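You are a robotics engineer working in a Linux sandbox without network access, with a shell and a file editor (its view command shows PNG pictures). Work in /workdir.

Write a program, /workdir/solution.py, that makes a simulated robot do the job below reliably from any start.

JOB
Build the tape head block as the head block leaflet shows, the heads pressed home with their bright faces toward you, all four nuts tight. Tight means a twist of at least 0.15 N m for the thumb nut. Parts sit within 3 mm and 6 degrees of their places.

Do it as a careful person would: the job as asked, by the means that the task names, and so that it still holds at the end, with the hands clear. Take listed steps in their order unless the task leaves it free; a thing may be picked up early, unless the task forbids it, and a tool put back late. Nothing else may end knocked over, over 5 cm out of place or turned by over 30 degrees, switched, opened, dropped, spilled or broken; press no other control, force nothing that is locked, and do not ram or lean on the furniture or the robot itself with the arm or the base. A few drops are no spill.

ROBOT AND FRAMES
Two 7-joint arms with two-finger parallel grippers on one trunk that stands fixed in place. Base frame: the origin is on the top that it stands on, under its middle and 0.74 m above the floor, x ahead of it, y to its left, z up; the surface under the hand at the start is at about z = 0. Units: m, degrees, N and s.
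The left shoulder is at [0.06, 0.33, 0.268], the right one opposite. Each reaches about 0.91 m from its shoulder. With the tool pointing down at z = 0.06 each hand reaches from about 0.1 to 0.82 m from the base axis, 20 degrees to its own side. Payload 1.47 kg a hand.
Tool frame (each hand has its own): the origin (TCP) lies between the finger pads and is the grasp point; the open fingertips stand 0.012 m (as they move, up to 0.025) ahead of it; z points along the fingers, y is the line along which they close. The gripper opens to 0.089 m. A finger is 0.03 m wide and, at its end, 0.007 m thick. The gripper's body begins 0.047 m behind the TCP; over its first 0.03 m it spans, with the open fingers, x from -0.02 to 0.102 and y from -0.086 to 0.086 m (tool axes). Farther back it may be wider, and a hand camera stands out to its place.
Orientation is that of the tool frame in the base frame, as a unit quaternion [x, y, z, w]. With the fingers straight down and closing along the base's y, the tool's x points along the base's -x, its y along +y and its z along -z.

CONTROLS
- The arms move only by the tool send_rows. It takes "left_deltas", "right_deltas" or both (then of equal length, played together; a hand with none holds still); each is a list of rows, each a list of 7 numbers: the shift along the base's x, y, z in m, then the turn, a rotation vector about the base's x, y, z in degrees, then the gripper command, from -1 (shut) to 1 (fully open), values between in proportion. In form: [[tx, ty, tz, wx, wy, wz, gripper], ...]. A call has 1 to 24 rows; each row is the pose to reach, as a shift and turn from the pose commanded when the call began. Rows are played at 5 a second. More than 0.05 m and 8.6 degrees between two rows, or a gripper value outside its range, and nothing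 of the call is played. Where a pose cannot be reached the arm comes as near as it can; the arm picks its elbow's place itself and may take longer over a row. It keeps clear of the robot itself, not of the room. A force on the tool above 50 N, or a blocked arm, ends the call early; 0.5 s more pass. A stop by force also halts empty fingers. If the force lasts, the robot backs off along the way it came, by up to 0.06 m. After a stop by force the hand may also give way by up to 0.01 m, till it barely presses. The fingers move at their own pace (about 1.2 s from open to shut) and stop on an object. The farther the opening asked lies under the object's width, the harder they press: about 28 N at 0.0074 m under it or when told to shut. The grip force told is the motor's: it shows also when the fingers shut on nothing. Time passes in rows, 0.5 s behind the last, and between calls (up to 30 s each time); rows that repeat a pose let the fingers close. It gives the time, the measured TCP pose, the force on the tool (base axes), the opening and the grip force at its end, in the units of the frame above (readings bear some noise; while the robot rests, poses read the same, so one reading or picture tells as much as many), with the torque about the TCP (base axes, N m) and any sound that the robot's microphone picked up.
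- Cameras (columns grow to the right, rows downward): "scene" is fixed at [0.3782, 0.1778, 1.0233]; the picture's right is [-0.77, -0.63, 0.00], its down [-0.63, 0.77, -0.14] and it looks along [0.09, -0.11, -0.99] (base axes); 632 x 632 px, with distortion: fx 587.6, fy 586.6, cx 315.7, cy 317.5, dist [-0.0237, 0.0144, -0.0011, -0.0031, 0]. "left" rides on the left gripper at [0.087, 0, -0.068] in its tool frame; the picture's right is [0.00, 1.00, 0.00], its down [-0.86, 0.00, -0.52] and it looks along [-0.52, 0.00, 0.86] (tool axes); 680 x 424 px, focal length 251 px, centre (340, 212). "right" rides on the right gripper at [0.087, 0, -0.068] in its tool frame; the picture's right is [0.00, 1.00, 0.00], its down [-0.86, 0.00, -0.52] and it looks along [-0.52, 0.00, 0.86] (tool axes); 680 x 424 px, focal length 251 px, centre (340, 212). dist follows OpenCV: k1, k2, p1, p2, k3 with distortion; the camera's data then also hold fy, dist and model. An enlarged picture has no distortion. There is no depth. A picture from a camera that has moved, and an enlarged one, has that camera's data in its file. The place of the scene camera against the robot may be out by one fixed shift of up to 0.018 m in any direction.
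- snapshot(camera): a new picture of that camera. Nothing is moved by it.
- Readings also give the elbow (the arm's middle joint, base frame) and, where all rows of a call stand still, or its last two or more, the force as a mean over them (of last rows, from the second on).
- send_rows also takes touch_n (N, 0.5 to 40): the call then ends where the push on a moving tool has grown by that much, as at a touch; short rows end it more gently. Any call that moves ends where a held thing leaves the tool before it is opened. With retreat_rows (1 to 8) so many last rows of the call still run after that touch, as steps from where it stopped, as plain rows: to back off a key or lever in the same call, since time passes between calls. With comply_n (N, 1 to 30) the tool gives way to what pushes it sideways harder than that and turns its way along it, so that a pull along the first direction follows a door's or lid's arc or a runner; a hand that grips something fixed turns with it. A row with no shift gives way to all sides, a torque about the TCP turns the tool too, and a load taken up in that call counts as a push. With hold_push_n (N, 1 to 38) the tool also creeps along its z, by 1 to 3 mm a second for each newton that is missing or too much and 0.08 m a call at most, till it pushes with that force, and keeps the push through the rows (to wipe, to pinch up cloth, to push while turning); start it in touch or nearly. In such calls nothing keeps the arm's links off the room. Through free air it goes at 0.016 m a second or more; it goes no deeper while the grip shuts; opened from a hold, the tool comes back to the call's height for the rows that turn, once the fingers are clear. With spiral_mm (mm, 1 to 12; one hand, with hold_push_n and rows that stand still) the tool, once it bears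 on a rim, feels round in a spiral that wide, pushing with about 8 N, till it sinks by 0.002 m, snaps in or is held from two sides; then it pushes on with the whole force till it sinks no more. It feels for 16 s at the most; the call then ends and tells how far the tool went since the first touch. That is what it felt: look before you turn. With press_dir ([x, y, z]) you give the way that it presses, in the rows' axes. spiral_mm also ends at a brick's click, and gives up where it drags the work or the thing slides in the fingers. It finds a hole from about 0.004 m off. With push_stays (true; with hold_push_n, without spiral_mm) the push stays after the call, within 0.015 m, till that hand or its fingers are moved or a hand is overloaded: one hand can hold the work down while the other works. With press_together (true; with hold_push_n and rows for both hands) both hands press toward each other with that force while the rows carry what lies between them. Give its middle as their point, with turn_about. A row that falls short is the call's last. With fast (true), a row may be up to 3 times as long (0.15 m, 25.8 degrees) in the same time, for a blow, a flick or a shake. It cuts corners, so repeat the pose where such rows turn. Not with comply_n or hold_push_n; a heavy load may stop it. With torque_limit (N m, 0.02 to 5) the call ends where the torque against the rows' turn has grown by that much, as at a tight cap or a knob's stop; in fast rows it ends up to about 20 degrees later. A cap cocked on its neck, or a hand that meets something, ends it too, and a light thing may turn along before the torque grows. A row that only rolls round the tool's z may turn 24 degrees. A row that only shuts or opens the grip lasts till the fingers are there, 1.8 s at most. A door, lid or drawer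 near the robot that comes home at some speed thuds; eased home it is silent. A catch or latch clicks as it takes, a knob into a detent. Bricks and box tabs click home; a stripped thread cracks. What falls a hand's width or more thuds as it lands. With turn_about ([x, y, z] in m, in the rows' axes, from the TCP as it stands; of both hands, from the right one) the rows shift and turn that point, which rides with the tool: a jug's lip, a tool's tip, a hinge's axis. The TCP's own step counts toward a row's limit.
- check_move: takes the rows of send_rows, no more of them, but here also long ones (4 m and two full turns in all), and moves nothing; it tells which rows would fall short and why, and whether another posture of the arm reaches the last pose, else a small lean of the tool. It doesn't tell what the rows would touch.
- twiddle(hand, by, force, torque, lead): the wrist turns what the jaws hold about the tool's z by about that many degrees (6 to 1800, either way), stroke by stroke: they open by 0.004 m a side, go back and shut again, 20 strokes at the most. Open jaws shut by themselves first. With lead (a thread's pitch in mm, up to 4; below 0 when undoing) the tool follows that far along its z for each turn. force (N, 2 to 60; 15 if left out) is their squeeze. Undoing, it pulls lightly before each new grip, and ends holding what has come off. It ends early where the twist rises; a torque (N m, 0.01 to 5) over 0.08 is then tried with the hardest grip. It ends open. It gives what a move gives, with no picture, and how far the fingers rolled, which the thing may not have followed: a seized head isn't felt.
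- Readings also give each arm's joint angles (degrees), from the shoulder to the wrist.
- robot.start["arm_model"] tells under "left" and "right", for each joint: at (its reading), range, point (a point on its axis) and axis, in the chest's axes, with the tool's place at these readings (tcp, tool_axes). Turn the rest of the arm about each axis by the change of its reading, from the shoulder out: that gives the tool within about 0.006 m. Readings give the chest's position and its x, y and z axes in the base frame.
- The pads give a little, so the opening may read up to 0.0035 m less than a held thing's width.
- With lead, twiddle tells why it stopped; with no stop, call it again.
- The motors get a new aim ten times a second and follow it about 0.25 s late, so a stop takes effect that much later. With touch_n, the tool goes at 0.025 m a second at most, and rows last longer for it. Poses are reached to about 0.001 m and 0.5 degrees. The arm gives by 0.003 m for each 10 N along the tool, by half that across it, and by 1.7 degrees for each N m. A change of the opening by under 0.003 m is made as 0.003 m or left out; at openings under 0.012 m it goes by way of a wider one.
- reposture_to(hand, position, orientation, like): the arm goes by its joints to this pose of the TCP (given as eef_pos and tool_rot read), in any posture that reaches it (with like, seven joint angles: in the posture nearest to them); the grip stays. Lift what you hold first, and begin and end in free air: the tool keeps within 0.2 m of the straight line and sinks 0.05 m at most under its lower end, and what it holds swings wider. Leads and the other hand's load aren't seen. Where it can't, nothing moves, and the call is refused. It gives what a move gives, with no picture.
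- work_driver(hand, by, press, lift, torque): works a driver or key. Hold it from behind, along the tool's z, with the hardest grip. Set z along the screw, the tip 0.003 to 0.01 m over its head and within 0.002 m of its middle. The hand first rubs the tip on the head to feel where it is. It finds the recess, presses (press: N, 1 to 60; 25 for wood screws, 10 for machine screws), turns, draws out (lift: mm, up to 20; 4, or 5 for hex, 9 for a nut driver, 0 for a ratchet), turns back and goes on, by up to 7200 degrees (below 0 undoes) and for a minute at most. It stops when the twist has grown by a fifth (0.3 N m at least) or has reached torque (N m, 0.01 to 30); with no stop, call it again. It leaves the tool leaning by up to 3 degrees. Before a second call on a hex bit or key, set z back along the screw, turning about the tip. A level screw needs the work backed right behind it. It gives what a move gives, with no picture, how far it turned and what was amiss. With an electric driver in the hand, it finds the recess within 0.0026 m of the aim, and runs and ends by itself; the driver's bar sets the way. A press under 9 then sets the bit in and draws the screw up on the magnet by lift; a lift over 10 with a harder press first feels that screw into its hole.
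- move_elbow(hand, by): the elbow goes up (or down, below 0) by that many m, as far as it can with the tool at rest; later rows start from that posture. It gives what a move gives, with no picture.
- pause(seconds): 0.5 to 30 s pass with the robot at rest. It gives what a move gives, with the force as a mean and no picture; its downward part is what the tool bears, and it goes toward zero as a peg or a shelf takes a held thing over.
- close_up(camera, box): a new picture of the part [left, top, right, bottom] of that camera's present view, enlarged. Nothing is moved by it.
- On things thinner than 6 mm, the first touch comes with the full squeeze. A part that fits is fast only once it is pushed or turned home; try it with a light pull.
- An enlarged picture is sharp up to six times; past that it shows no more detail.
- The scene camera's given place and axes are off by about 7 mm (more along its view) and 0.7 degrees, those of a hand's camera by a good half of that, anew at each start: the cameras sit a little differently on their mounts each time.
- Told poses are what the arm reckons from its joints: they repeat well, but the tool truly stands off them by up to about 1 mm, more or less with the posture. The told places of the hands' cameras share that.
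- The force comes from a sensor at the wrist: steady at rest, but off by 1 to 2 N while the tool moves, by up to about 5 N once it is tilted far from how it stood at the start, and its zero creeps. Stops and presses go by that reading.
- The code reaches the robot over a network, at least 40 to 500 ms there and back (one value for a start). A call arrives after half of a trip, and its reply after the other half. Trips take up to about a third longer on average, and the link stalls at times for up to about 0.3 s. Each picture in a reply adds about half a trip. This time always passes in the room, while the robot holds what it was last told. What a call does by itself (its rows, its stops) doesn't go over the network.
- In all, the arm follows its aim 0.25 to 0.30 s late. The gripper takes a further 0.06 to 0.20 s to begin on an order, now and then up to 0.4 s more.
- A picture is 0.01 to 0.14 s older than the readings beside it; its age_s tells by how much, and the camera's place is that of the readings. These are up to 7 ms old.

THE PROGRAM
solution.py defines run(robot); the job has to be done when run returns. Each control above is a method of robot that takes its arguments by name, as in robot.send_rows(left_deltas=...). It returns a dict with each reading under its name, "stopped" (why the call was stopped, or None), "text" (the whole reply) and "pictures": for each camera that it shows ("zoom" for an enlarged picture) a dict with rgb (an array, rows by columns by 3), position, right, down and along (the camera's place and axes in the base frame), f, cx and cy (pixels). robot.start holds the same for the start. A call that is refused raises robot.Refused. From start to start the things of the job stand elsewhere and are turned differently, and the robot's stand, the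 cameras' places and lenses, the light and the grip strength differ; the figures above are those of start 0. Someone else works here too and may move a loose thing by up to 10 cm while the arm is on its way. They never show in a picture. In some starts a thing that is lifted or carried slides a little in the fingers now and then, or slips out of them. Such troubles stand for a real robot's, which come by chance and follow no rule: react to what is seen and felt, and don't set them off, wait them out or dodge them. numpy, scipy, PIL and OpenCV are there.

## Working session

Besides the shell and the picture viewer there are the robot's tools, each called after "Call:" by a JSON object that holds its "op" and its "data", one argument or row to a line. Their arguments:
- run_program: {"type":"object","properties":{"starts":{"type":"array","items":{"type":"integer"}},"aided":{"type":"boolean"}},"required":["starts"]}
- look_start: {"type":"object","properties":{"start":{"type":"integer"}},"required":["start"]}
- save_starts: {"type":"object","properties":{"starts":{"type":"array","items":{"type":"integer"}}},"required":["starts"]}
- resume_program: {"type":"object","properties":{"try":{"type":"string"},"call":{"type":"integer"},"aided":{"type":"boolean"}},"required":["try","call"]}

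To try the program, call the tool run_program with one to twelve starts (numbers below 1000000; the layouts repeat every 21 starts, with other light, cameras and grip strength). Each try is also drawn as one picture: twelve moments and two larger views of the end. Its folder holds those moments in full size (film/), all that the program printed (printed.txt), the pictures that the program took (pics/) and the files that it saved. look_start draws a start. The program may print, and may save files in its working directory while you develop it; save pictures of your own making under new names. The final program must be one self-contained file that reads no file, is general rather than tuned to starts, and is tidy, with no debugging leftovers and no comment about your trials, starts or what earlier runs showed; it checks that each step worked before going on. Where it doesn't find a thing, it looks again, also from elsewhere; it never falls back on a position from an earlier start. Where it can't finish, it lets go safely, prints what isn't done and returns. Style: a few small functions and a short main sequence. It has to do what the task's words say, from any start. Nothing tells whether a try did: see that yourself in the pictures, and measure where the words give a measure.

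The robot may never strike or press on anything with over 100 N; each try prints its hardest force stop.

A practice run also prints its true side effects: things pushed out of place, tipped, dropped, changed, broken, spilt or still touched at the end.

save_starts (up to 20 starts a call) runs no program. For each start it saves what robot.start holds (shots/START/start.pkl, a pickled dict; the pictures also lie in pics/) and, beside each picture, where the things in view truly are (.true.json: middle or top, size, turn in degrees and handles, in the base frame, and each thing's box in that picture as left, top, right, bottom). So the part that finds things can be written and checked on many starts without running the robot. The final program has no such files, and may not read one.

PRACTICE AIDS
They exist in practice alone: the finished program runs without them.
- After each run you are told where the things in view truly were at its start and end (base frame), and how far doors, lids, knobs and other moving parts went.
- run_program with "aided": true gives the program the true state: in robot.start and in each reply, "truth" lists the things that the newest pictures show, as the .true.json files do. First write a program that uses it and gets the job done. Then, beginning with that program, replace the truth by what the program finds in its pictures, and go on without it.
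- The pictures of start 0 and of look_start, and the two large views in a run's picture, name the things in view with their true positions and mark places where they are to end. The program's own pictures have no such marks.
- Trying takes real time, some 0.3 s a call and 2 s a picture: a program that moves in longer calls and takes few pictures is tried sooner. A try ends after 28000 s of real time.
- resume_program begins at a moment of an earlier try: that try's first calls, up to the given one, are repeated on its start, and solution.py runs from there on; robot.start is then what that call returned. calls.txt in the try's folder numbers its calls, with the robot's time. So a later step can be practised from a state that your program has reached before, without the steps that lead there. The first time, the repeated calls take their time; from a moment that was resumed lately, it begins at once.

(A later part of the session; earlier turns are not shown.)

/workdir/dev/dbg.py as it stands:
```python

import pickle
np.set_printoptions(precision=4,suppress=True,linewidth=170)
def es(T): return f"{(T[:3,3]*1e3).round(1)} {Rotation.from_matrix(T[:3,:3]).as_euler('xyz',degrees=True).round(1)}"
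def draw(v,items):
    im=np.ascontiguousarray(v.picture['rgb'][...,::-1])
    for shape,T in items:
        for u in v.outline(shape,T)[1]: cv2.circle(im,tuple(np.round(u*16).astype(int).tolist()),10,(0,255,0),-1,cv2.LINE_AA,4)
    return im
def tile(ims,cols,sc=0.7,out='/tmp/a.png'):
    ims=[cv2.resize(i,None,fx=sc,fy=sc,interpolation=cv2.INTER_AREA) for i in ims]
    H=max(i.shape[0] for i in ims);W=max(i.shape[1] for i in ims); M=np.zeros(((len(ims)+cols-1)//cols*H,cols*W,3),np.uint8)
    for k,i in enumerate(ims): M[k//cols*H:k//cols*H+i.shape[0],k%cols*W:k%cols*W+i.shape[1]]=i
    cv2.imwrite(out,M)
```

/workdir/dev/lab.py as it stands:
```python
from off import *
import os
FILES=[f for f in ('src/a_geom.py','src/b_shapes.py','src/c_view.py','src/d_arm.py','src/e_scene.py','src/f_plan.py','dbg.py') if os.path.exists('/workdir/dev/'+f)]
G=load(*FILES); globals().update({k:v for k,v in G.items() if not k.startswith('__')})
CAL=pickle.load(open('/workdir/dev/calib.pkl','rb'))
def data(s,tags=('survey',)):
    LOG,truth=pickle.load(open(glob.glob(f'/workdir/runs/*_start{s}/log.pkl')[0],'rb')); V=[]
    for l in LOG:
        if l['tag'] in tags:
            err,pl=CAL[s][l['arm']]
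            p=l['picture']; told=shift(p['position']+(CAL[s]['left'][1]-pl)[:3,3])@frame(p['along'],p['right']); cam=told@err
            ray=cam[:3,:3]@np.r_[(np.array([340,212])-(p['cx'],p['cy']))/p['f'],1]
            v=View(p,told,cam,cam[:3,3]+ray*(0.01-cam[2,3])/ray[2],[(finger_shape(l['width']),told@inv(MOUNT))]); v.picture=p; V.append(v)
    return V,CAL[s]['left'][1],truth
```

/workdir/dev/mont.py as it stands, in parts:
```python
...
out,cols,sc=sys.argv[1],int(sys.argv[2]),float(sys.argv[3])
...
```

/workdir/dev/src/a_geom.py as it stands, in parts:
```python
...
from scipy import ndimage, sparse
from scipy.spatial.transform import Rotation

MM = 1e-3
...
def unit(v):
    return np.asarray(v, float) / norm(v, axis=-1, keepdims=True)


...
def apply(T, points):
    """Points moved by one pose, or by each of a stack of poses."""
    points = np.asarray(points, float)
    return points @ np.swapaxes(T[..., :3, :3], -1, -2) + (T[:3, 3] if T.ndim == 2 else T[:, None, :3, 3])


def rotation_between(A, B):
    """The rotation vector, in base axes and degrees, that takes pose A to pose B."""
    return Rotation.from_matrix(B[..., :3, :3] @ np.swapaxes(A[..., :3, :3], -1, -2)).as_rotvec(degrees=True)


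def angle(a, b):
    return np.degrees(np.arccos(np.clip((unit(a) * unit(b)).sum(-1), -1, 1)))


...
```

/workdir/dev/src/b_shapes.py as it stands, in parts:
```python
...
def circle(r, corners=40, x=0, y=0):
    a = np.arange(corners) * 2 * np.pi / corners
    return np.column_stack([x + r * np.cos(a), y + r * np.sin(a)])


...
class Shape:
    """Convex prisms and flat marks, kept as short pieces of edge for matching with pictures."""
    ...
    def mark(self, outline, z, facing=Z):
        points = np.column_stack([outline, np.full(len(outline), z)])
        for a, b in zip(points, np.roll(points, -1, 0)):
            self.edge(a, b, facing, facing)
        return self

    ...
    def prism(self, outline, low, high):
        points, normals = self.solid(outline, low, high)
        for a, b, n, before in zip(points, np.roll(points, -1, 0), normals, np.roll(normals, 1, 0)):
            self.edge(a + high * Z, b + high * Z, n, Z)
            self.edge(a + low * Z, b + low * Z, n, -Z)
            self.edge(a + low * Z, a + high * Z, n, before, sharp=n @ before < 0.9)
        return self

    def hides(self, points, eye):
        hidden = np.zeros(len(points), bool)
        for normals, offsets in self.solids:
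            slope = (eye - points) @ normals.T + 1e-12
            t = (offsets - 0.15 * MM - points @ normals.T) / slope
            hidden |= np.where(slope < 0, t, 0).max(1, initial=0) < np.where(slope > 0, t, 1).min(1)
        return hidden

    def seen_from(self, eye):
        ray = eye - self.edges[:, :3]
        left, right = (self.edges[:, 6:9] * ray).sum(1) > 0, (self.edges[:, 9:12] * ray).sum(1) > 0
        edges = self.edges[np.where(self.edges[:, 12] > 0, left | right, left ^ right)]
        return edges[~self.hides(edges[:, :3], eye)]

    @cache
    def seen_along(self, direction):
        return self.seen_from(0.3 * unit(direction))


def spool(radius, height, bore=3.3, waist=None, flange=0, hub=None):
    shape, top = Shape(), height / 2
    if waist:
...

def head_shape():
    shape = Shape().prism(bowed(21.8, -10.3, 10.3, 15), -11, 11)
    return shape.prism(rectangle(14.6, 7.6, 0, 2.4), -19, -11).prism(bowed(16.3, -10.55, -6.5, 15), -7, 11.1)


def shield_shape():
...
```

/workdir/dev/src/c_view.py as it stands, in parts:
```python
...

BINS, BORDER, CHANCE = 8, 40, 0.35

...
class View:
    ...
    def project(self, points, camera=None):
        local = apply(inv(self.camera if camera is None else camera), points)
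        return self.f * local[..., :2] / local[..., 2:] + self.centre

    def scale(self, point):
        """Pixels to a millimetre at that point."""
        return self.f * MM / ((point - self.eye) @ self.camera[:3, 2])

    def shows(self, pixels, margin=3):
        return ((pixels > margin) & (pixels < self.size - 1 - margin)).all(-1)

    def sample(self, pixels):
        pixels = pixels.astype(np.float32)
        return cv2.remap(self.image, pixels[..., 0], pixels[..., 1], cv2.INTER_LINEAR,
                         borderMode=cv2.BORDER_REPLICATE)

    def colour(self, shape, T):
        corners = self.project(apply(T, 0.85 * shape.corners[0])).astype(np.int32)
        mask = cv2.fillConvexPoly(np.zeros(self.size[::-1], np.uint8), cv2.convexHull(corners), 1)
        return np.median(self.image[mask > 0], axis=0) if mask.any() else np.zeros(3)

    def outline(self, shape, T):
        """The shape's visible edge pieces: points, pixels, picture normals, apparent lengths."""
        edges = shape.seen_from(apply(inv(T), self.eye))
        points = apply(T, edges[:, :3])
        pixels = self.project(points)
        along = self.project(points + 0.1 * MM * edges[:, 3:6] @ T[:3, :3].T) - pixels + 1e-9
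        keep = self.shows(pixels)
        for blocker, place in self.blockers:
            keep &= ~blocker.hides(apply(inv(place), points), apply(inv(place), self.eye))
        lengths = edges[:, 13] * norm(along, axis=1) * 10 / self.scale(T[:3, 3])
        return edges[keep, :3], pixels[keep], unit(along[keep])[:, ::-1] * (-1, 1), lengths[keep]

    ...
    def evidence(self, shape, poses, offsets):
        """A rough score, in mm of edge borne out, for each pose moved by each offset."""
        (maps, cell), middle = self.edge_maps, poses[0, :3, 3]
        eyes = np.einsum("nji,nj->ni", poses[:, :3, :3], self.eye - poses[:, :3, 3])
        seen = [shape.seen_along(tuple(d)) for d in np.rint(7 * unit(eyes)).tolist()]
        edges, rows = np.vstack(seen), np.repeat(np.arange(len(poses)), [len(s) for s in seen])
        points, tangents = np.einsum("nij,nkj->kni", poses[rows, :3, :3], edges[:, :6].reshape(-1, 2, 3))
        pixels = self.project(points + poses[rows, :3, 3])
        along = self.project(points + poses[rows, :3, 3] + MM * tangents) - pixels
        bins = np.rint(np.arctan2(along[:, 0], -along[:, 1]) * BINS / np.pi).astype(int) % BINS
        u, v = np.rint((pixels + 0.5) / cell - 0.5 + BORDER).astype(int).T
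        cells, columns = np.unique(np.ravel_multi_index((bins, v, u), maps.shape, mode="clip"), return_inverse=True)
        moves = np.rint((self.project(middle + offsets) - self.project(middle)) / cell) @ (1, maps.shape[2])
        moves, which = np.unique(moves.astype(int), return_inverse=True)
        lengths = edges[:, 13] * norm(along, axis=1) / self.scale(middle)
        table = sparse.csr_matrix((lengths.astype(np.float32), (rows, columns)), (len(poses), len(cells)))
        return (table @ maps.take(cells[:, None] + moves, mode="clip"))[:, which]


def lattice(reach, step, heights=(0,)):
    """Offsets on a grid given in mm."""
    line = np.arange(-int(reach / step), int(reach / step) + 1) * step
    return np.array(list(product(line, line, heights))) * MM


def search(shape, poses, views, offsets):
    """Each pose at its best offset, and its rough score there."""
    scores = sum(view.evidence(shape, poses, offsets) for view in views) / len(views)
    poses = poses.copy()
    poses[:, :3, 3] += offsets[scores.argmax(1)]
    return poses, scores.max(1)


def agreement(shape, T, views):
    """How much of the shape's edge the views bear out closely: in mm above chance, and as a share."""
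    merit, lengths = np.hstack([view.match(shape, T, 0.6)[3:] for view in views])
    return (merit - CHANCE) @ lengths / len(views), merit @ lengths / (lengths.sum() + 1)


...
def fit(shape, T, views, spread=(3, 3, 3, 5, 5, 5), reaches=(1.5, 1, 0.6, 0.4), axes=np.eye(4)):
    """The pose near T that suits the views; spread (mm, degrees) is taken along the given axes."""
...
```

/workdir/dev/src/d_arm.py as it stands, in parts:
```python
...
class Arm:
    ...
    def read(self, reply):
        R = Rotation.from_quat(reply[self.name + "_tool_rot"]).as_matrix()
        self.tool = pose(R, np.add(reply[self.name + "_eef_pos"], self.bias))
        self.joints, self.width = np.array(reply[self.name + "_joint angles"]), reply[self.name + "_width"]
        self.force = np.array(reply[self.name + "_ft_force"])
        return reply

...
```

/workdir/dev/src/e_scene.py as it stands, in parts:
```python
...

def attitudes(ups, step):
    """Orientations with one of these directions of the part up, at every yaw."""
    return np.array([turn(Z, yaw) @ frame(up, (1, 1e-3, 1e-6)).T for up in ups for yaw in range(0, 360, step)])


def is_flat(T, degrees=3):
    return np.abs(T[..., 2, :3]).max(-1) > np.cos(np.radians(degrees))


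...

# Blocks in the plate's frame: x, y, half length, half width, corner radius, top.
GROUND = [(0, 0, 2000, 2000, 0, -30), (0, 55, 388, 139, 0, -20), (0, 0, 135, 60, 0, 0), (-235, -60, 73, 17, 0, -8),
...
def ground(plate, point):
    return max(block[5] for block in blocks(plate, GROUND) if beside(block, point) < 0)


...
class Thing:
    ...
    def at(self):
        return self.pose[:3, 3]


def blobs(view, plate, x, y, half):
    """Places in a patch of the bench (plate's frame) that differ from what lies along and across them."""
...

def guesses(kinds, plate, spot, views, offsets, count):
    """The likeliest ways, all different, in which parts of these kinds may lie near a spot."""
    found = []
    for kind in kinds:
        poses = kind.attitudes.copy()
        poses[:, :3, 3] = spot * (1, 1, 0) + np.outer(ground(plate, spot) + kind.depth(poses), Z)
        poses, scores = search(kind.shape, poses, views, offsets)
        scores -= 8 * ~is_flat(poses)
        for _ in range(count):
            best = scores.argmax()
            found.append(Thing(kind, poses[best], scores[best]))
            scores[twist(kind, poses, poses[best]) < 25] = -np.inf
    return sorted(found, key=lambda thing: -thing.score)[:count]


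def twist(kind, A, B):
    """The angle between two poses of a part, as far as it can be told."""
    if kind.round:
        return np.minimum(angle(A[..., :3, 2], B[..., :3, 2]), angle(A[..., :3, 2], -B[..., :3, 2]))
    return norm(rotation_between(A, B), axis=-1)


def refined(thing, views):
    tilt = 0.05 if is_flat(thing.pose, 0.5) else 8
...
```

View /tmp/a.png

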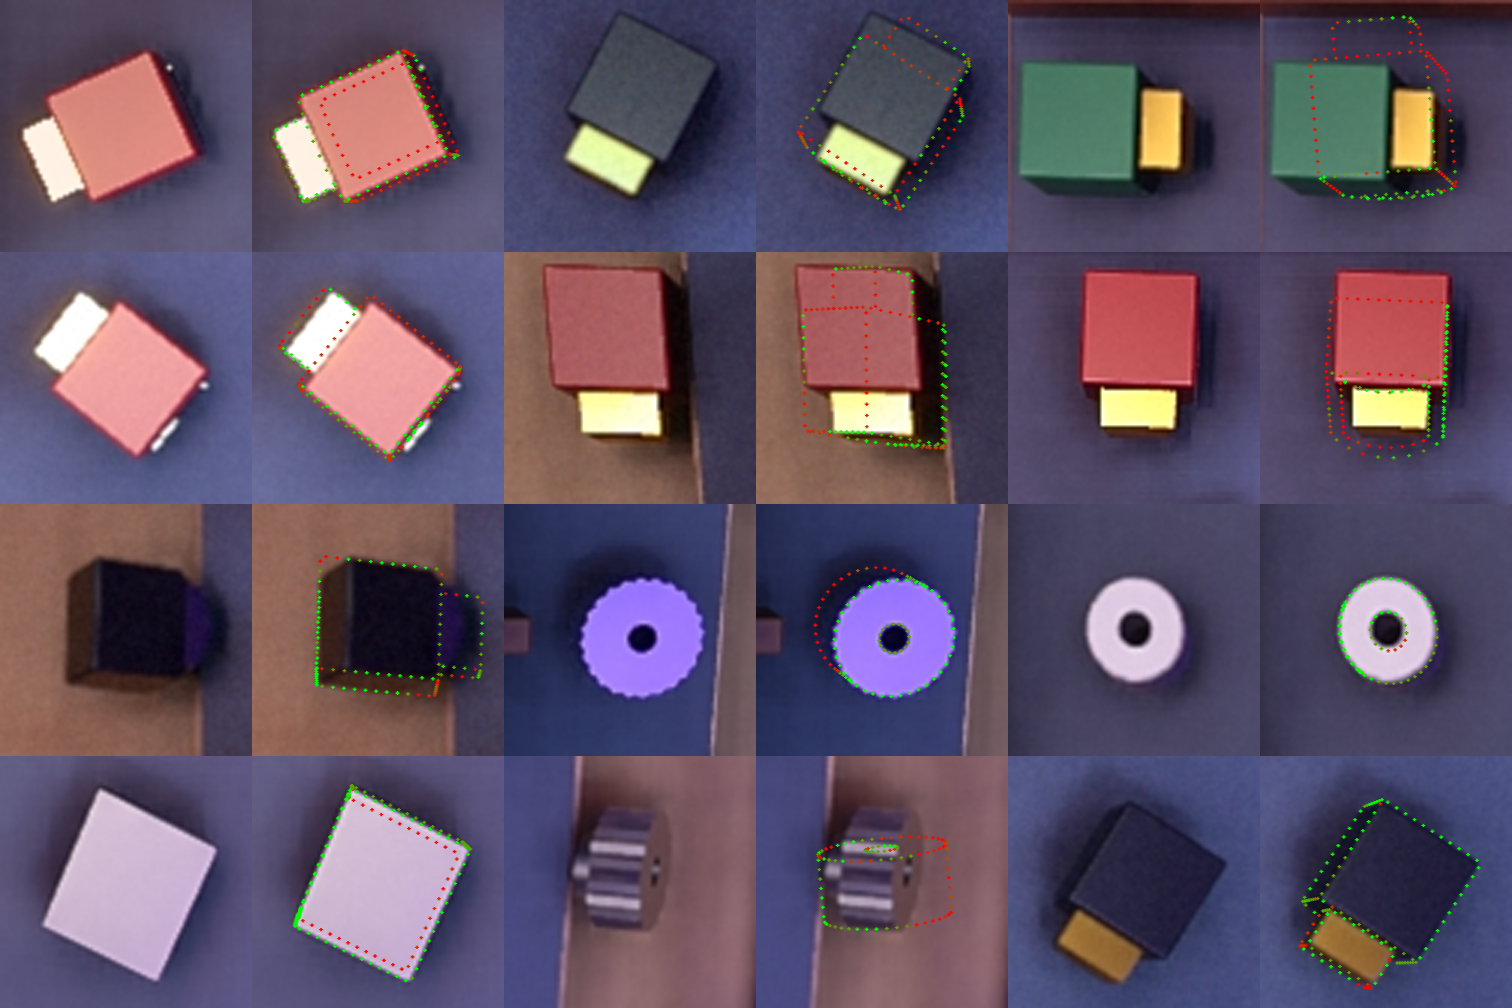

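```bash
cd /workdir/dev; cat > k9.py <<'E'
from lab import *
ims=[]
for s,c in ((107,(.119,.089,.011)),(119,(.452,-.21,.011)),(120,(.394,-.21,.011)),(121,(.363,.088,.011)),(123,(.532,-.208,.012)),(107,(.294,-.02,.017)),(106,(.534,.089,.01)),(114,(.546,.095,.009))):
    V,plate,truth=data(s,('survey','cal','pole')); c=np.array(c); n=0
    for v in sorted(V,key=lambda v:-v.scale(c)):
        u=v.project(c)
        if v.scale(c)>0 and v.shows(u,12) and not v.blockers[0][0].hides(apply(inv(v.blockers[0][1]),c[None]),apply(inv(v.blockers[0][1]),v.eye))[0] and n<3:
            k=7/v.scale(c); M=np.array([[k,0,125-k*u[0]],[0,k,125-k*u[1]]]); im=cv2.warpAffine(v.picture['rgb'][...,::-1],M,(250,250),flags=cv2.INTER_CUBIC)
            im=(255*(im/255)**0.7).astype(np.uint8); cv2.putText(im,str(s),(3,14),0,.5,(0,255,255)); ims.append(im); n+=1
tile(ims,6,1)
E
python3 k9.py; ls ../runs/011_start3/pics | tail -8
```

```text
103_zoom.json
103_zoom.png
108_zoom.json
108_zoom.png
109_zoom.json
109_zoom.png
121_zoom.json
121_zoom.png
```

View /tmp/a.png

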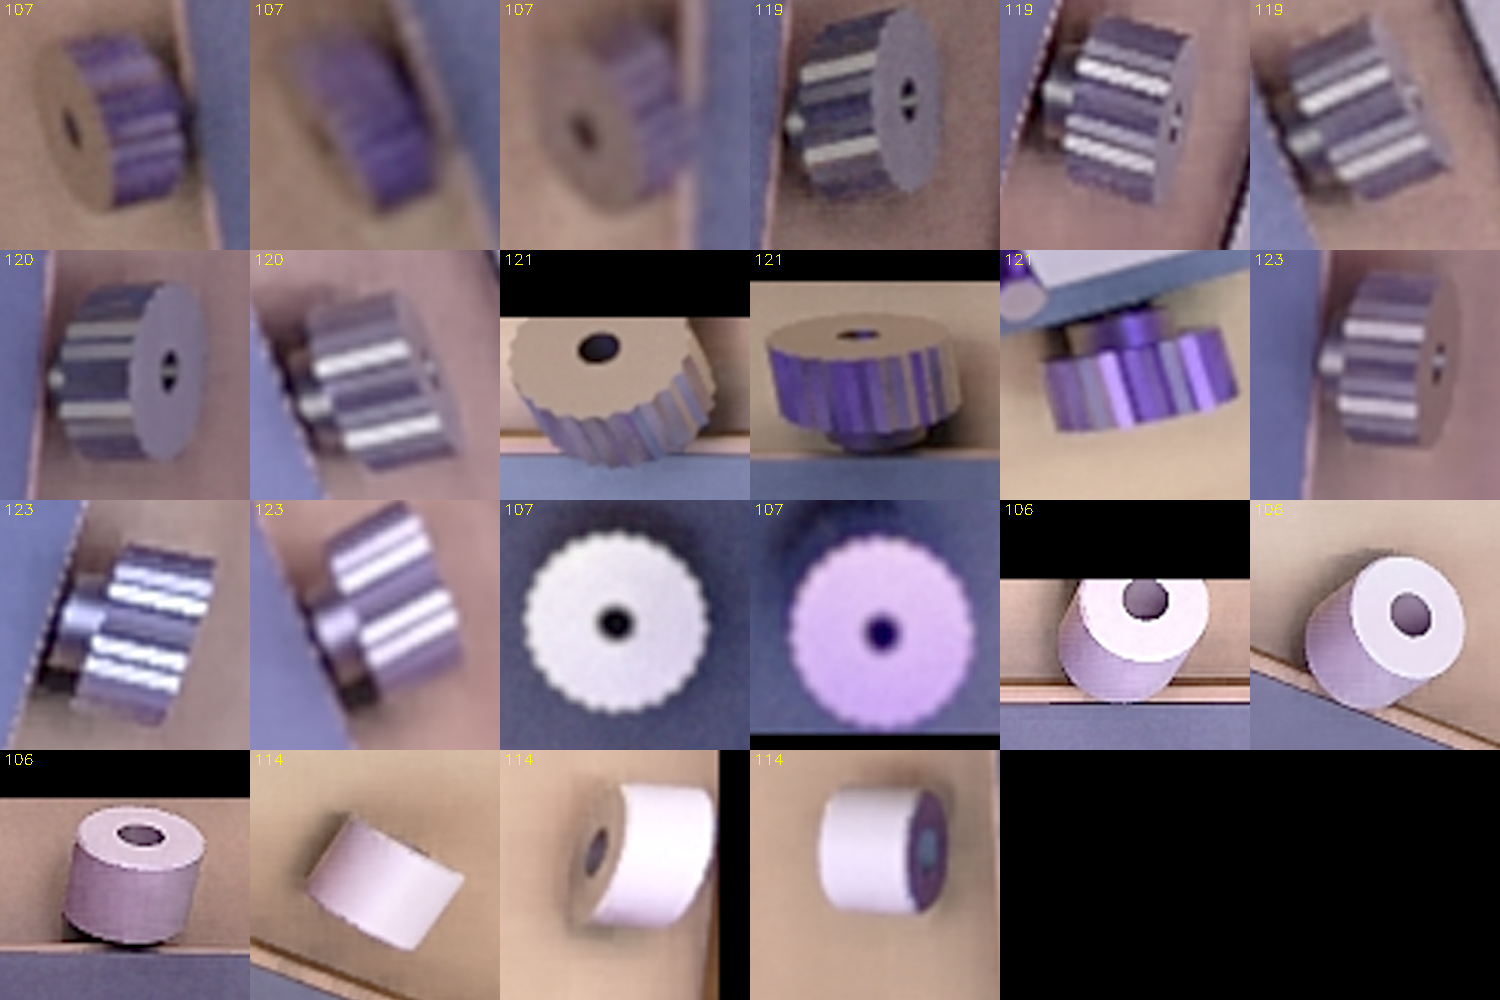

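```bash
cd /workdir/dev; python3 - <<'E'
s=open('src/b_shapes.py').read()
a=s.index('    def seen_from'); b=s.index('    @cache')
s=s[:a]+'''    def seen_from(self, eye):
        """The visible edge pieces with their apparent lengths, shared out where pieces coincide."""
        ray = eye - self.edges[:, :3]
        left, right = (self.edges[:, 6:9] * ray).sum(1) > 0, (self.edges[:, 9:12] * ray).sum(1) > 0
        edges = self.edges[np.where(self.edges[:, 12] > 0, left | right, left ^ right)]
        edges = edges[~self.hides(edges[:, :3], eye)]
        spots, runs = np.cross(edges[:, :3], unit(eye)) / MM, np.cross(edges[:, 3:6], unit(eye))
        crowd = np.exp(-cdist(spots, spots, "sqeuclidean") / 3) * np.abs(runs @ runs.T) @ edges[:, 13] / 3.07
        slant = norm(runs, axis=1)
        edges[:, 13] *= slant / np.maximum(1, crowd / (slant + 1e-6))
        return edges

'''+s[b:]
s=s.replace('''def head_shape''','''def nut_shape():
    shape = Shape().prism(circle(12.2), -3, 7).prism(circle(6.7, 24), -7, -3)
    return shape.mark(circle(2.8, 16), 7).mark(circle(2.8, 16), -7, -Z)


def head_shape''')
open('src/b_shapes.py','w').write(s)
s=open('src/a_geom.py').read()
s=s.replace("from scipy.spatial.transform","from scipy.spatial.distance import cdist\nfrom scipy.spatial.transform")
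open('src/a_geom.py','w').write(s)
s=open('src/c_view.py').read()
s=s.replace('''        lengths = edges[:, 13] * norm(along, axis=1) * 10 / self.scale(T[:3, 3])
''','').replace("* (-1, 1), lengths[keep]","* (-1, 1), edges[keep, 13]")
s=s.replace('''        lengths = edges[:, 13] * norm(along, axis=1) / self.scale(middle)
        table = sparse.csr_matrix((lengths.astype''','''        table = sparse.csr_matrix((edges[:, 13].astype''')
a=s.index('    def colour'); b=s.index('    def outline')
s=s[:a]+'''    def hues(self, shape, T):
        """Which share of the shape's body is red, green, blue and dark."""
        corners = self.project(apply(T, shape.corners[0] * 0.8))
        mixes = np.random.default_rng(0).dirichlet(np.full(len(corners), 3 / len(corners)), 200)
        r, g, b = np.log(self.sample((mixes @ corners)[None])[0] + 5).T
        return np.mean([(r - g > 0.4) & (b - g > -0.15), (g - r > 0.12) & (g - b > 0.03),
                        (b - r > 0.3) & (g - r > 0.22), np.maximum(r, g) < 4.7], axis=1)

'''+s[b:]
s=s.replace("BINS, BORDER, CHANCE = 8, 40, 0.35","BINS, BORDER, CHANCE = 8, 40, 0.4")
open('src/c_view.py','w').write(s)
s=open('src/e_scene.py').read()
a=s.index('ROUND = '); b=s.index('# Blocks')
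s=s[:a]+'''def tipped(*degrees):
    return attitudes([(0, np.sin(a), np.cos(a)) for a in np.radians(degrees)], 12)


SPOOL, KNOB = tipped(0, 20, 35, 50, 70, 90), tipped(0, 20, 35, 50, 70, 90, 110, 130, 155, 180)
BOX = attitudes([v for v in product(range(-2, 3), repeat=3) if 0 in v and 2 in np.abs(v)], 12)


@dataclass(eq=False)
class Kind:
    name: str
    shape: Shape
    size: tuple
    attitudes: np.ndarray
    looks_right: callable = lambda red, green, blue, dark: green + blue < 0.3

    @property
    def round(self):
        return self.attitudes is SPOOL or self.attitudes is KNOB

    def depth(self, T):
        """How far the part reaches below its origin in these poses."""
        return -(T[..., 2, :3] @ np.vstack(self.shape.corners).T).min(-1)

    def twist(self, A, B):
        """The angle between two poses, as far as it can be told on this part."""
        if not self.round:
            return norm(rotation_between(A, B), axis=-1)
        apart = angle(A[..., :3, 2], B[..., :3, 2])
        return np.minimum(apart, 180 - apart) if self.attitudes is SPOOL else apart


HEAD = head_shape()
ERASE = Kind("erase head", HEAD, (22, 20.8, 22), BOX, lambda red, green, blue, dark: red + green < 0.15)
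RECORD = Kind("record head", HEAD, (22, 20.8, 22), BOX, lambda red, green, blue, dark: red >= 0.15)
PLAY = Kind("play head", HEAD, (22, 20.8, 22), BOX, lambda red, green, blue, dark: green >= 0.15)
SHIELD = Kind("hum shield", shield_shape(), (28, 26, 27), BOX)
GUIDE = Kind("tape guide", spool(9, 31, waist=6.5, flange=12), (18, 18, 31), SPOOL)
COLLAR = Kind("nylon collar", spool(9, 11.8, 3.4), (18, 18, 12), SPOOL, lambda red, green, blue, dark: dark < 0.5)
IDLER = Kind("idler roller", spool(19, 16, waist=15.5, flange=4), (38, 38, 16), SPOOL,
             lambda red, green, blue, dark: blue > 0.3)
PINCH = Kind("pinch roller", spool(21, 15.8, hub=11), (42, 42, 16), SPOOL, lambda red, green, blue, dark: dark > 0.3)
NUT = Kind("thumb nut", nut_shape(), (24.5, 24.5, 14), KNOB)
SMALL = (ERASE, RECORD, PLAY, SHIELD, GUIDE, COLLAR, IDLER, PINCH, NUT)

'''+s[b:]
a=s.index('def guesses')
s=s[:a]+'''def guesses(kinds, plate, spot, views, offsets, count):
    """The likeliest ways, all different, in which parts of these kinds may lie near a spot."""
    found = []
    for shape in dict.fromkeys(kind.shape for kind in kinds):
        alike = [kind for kind in kinds if kind.shape is shape]
        poses = alike[0].attitudes.copy()
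        poses[:, :3, 3] = spot * (1, 1, 0) + np.outer(ground(plate, spot) + alike[0].depth(poses), Z)
        poses, scores = search(shape, poses, views, offsets)
        scores -= ASKEW * ~is_flat(poses)
        for _ in range(count):
            best = scores.argmax()
            hues = np.mean([view.hues(shape, poses[best]) for view in views], axis=0)
            found += [Thing(kind, poses[best], scores[best]) for kind in alike if kind.looks_right(*hues)]
            scores[alike[0].twist(poses, poses[best]) < 25] = -np.inf
    return sorted(found, key=lambda thing: -thing.score)[:count]


def refined(thing, views):
    tilt = 0.05 if is_flat(thing.pose, 0.5) else 8
    T = fit(thing.kind.shape, thing.pose, views, (3, 3, 3, tilt, tilt, 8))
    score, share = agreement(thing.kind.shape, T, views)
    return Thing(thing.kind, T, score - ASKEW * ~is_flat(T), share)
'''
s=s.replace("def attitudes(","ASKEW = 8\n\n\ndef attitudes(")
open('src/e_scene.py','w').write(s)
E
cat > k4.py <<'E'
from lab import *
tr=[];fa=[]
for s in map(int,sys.argv[1:]):
    V,plate,truth=data(s); t0=time.time(); found=[]; n=0
    for v,(x,y) in zip(V,((0.17,-0.055),(0.38,-0.055),(0.59,-0.055),(0.8,-0.055))):
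        p=apply(inv(plate),[x,y,0])
        for spot in blobs(v,plate,p[0],p[1],(0.105,0.18)):
            q=apply(inv(plate),spot)
            if abs(q[0])<0.135 and abs(q[1])<0.06 or abs(q[0])<0.1 and abs(q[1]-0.12)<0.03: continue
            n+=1
            g=[refined(t,[v]) for t in guesses(SMALL,plate,spot,[v],lattice(18,1.2),5)]
            if not g: continue
            t=max(g,key=lambda t:t.score); t.view=V.index(v); t.all=[(k.kind.name[:7],round(k.score)) for k in g]; found.append(t)
    keep=[]
    for t in sorted(found,key=lambda t:-t.score):
        if all(norm((t.at-k.at)[:2])>0.019 for k in keep): keep.append(t)
    used=set(); out=[]
    T={(t['name'],round(t['centre'][0],2),round(t['centre'][1],2)):t for t in truth if t['name'][:6] not in('head b','head c')}
    for t in T.values():
        k=min(keep,key=lambda k:norm(k.at[:2]-t['centre'][:2])); d=norm(k.at[:2]-t['centre'][:2])*1e3; used.add(id(k)) if d<12 else 0
        ok=d<9 and k.kind.name==t['name']
        if not ok: out.append(f"  BAD {t['name']} {t['centre']} {t['tilt']} -> {k.kind.name} {d:.0f} {k.score:.0f} {k.share:.2f} {k.all}")
        else: tr.append((k.score,k.share))
    F=[k for k in keep if id(k) not in used]; fa+=[(k.score,k.share) for k in F]
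    for kind in SMALL:
        low=min([k.score for k in keep if id(k) in used and k.kind is kind],default=0)
        out+=[f"  OUTRANK {k.kind.name} {(apply(inv(plate),k.at)[:2]*1e3).round()} {k.score:.0f} {k.share:.2f} over {low:.0f}" for k in F if k.kind is kind and k.score>low]
    print('==',s,n,'seeds',round(time.time()-t0),'s',*['\n'+o for o in out])
    if len(sys.argv)==2: tile([draw(v,[(k.kind.shape,k.pose) for k in keep if k.view==i]) for i,v in enumerate(V[:4])],2,0.9)
print('true',np.percentile(tr,[0,2,10,50],axis=0).T.round(2),'false',np.percentile(fa,[100,98,90,50],axis=0).T.round(2))
E
export OMP_NUM_THREADS=1 OPENBLAS_NUM_THREADS=1; time (python3 k4.py $(seq 105 115) >/tmp/1 2>&1 & python3 k4.py $(seq 116 125) > /tmp/2 2>&1; wait); cat /tmp/1 /tmp/2
```

```text
== 105 29 seeds 30 s 
  BAD pinch roller [0.205, 0.045, 0.018] 0 -> thumb nut 3 9 0.54 [('thumb n', 0), ('thumb n', 9), ('thumb n', 4), ('thumb n', -13), ('thumb n', 2)] 
  OUTRANK thumb nut [-299.  177.] 22 0.72 over 9 
  OUTRANK thumb nut [382.  19.] 16 0.66 over 9 
  OUTRANK thumb nut [379. 177.] 12 0.61 over 9
== 106 28 seeds 24 s 
  BAD pinch roller [0.205, 0.045, 0.018] 0 -> thumb nut 3 12 0.56 [('thumb n', 11), ('thumb n', 9), ('thumb n', 12), ('thumb n', -3), ('thumb n', 6)]
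== 107 26 seeds 20 s
== 108 30 seeds 22 s 
  BAD pinch roller [0.205, 0.045, 0.018] 0 -> thumb nut 6 7 0.52 [('thumb n', 3), ('thumb n', 4), ('thumb n', 5), ('thumb n', -11), ('thumb n', 7)] 
  OUTRANK thumb nut [-312.  184.] 28 0.73 over 7 
  OUTRANK thumb nut [380.  26.] 20 0.70 over 7 
  OUTRANK thumb nut [379. 165.] 11 0.61 over 7
== 109 32 seeds 23 s 
  BAD record head [0.713, -0.008, 0.021] 90 -> hum shield 1 36 0.69 [('erase h', 13), ('erase h', 18), ('hum shi', 36), ('erase h', 6), ('hum shi', 15)]
== 110 29 seeds 21 s 
  BAD pinch roller [0.205, 0.045, 0.018] 0 -> thumb nut 5 14 0.57 [('thumb n', 3), ('thumb n', 14), ('thumb n', 11), ('thumb n', 7), ('thumb n', -3)] 
  OUTRANK pinch roller [-116.  -68.] 6 0.51 over 0 
  OUTRANK thumb nut [-352.  180.] 25 0.72 over 14
== 111 31 seeds 22 s
== 112 29 seeds 22 s 
  BAD pinch roller [0.205, 0.045, 0.018] 0 -> thumb nut 4 12 0.56 [('thumb n', 1), ('thumb n', 12), ('thumb n', 11), ('thumb n', -6), ('thumb n', 6)] 
  OUTRANK pinch roller [ 70. -66.] 5 0.50 over 0
== 113 28 seeds 21 s 
  BAD erase head [0.812, -0.027, 0.021] 90 -> hum shield 4 25 0.53 [('erase h', 22), ('erase h', 17), ('hum shi', 25), ('hum shi', 6), ('hum shi', 8)] 
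  OUTRANK erase head [-343.  175.] 31 0.62 over 0 
  OUTRANK hum shield [-170.  -57.] 37 0.59 over 25 
  OUTRANK hum shield [-294.  -57.] 30 0.56 over 25
== 114 29 seeds 22 s 
  BAD pinch roller [0.252, 0.047, 0.018] 0 -> thumb nut 5 10 0.54 [('thumb n', -4), ('thumb n', 5), ('thumb n', 0), ('thumb n', 10), ('thumb n', -10)] 
  OUTRANK pinch roller [ 93. -66.] 14 0.59 over 0 
  OUTRANK thumb nut [383.  23.] 11 0.60 over 10
== 115 29 seeds 22 s 
  BAD pinch roller [0.252, 0.047, 0.018] 0 -> thumb nut 5 10 0.54 [('thumb n', 0), ('thumb n', 10), ('thumb n', -4), ('thumb n', -9), ('hum shi', 1)] 
  BAD erase head [0.741, -0.139, 0.021] 90 -> erase head 9 65 0.80 [('erase h', 65), ('erase h', 39), ('erase h', 45), ('erase h', 38), ('erase h', 29)] 
  OUTRANK pinch roller [396.   6.] 13 0.58 over 0 
  OUTRANK thumb nut [-311.  185.] 27 0.73 over 10
true [[16.99 27.56 35.63 48.01]
 [ 0.49  0.58  0.71  0.83]] false [[51.53 40.95 32.9  18.55]
 [ 0.77  0.75  0.67  0.58]]
== 116 30 seeds 31 s 
  BAD pinch roller [0.205, 0.045, 0.018] 0 -> thumb nut 5 13 0.57 [('thumb n', 4), ('thumb n', 12), ('thumb n', 7), ('thumb n', -4), ('thumb n', 13)] 
  BAD record head [0.773, -0.049, 0.02] 90 -> erase head 5 36 0.66 [('erase h', 36), ('erase h', 33), ('erase h', 19), ('erase h', 15), ('hum shi', 18)] 
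  OUTRANK thumb nut [-351.  180.] 24 0.74 over 13 
  OUTRANK thumb nut [-310.  180.] 24 0.74 over 13
== 117 29 seeds 27 s
== 118 32 seeds 23 s 
  BAD pinch roller [0.205, 0.045, 0.018] 0 -> thumb nut 3 12 0.56 [('thumb n', 2), ('thumb n', 6), ('thumb n', 7), ('thumb n', -4), ('thumb n', 12)] 
  OUTRANK pinch roller [ 93. -67.] 5 0.50 over 0 
  OUTRANK thumb nut [-352.  183.] 37 0.72 over 12 
  OUTRANK thumb nut [380.   3.] 16 0.66 over 12
== 119 25 seeds 19 s 
  BAD thumb nut [0.452, -0.21, 0.011] 44 -> hum shield 3 18 0.61 [('hum shi', 3), ('hum shi', 18), ('hum shi', 14), ('hum shi', 15), ('hum shi', 3)] 
  OUTRANK hum shield [-295.  -59.] 37 0.63 over 18 
  OUTRANK hum shield [-170.  -57.] 32 0.57 over 18
== 120 33 seeds 24 s 
  BAD pinch roller [0.234, 0.05, 0.018] 0 -> thumb nut 4 4 0.50 [('thumb n', -4), ('thumb n', 4), ('thumb n', 4), ('thumb n', -9), ('thumb n', 1)] 
  BAD erase head [0.83, 0.099, 0.015] 180 -> record head 1 75 0.79 [('record ', 75), ('record ', 41), ('erase h', 38), ('erase h', 27), ('erase h', 30)] 
  OUTRANK erase head [-311.  180.] 30 0.57 over 0 
  OUTRANK erase head [-365.  180.] 25 0.53 over 0 
  OUTRANK pinch roller [-113.  -68.] 12 0.56 over 0 
  OUTRANK thumb nut [-233.  -44.] 15 0.69 over 4 
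  OUTRANK thumb nut [375. 178.] 10 0.59 over 4
== 121 33 seeds 24 s 
  BAD pinch roller [0.205, 0.045, 0.018] 0 -> thumb nut 4 13 0.57 [('thumb n', 2), ('thumb n', 13), ('thumb n', 8), ('thumb n', -6), ('thumb n', 5)] 
  OUTRANK pinch roller [-110.  -67.] 7 0.53 over 0
== 122 30 seeds 22 s 
  BAD pinch roller [0.205, 0.045, 0.018] 0 -> thumb nut 6 19 0.61 [('thumb n', 9), ('thumb n', 19), ('thumb n', 10), ('thumb n', 0), ('thumb n', 9)] 
  OUTRANK pinch roller [-138.  -68.] 12 0.54 over 0 
  OUTRANK pinch roller [395.   3.] 6 0.51 over 0 
  OUTRANK pinch roller [ 3. 65.] 3 0.42 over 0 
  OUTRANK thumb nut [-351.  184.] 25 0.76 over 19
== 123 26 seeds 20 s 
  BAD pinch roller [0.256, -0.06, 0.018] 0 -> thumb nut 5 14 0.58 [('thumb n', 7), ('thumb n', 14), ('thumb n', 2), ('thumb n', 13), ('thumb n', 10)] 
  BAD thumb nut [0.532, -0.208, 0.012] 54 -> tape guide 6 15 0.50 [('thumb n', 13), ('thumb n', 5), ('erase h', 7), ('tape gu', 15), ('hum shi', -9)] 
  OUTRANK pinch roller [ 93. -68.] 9 0.54 over 0 
  OUTRANK thumb nut [-310.  181.] 29 0.75 over 14 
  OUTRANK thumb nut [-352.  180.] 22 0.73 over 14
== 124 29 seeds 22 s 
  BAD pinch roller [0.228, 0.04, 0.018] 0 -> thumb nut 4 15 0.59 [('thumb n', 5), ('thumb n', 15), ('thumb n', 2), ('thumb n', -4), ('thumb n', 3)] 
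  OUTRANK pinch roller [420.  11.] 14 0.56 over 0
== 125 29 seeds 23 s 
  BAD pinch roller [0.205, 0.045, 0.018] 0 -> thumb nut 3 16 0.60 [('thumb n', 5), ('thumb n', 16), ('thumb n', 14), ('thumb n', 1), ('thumb n', 7)] 
  OUTRANK pinch roller [364. 165.] 13 0.58 over 0 
  OUTRANK pinch roller [35. 68.] 0 0.40 over 0 
  OUTRANK thumb nut [-350.  179.] 26 0.73 over 16
true [[18.28 31.07 34.22 50.59]
 [ 0.5   0.65  0.73  0.84]] false [[48.77 43.88 35.78 17.35]
 [ 0.76  0.74  0.7   0.57]]
real	4m9.174s
user	7m17.988s
sys	0m39.055s
```

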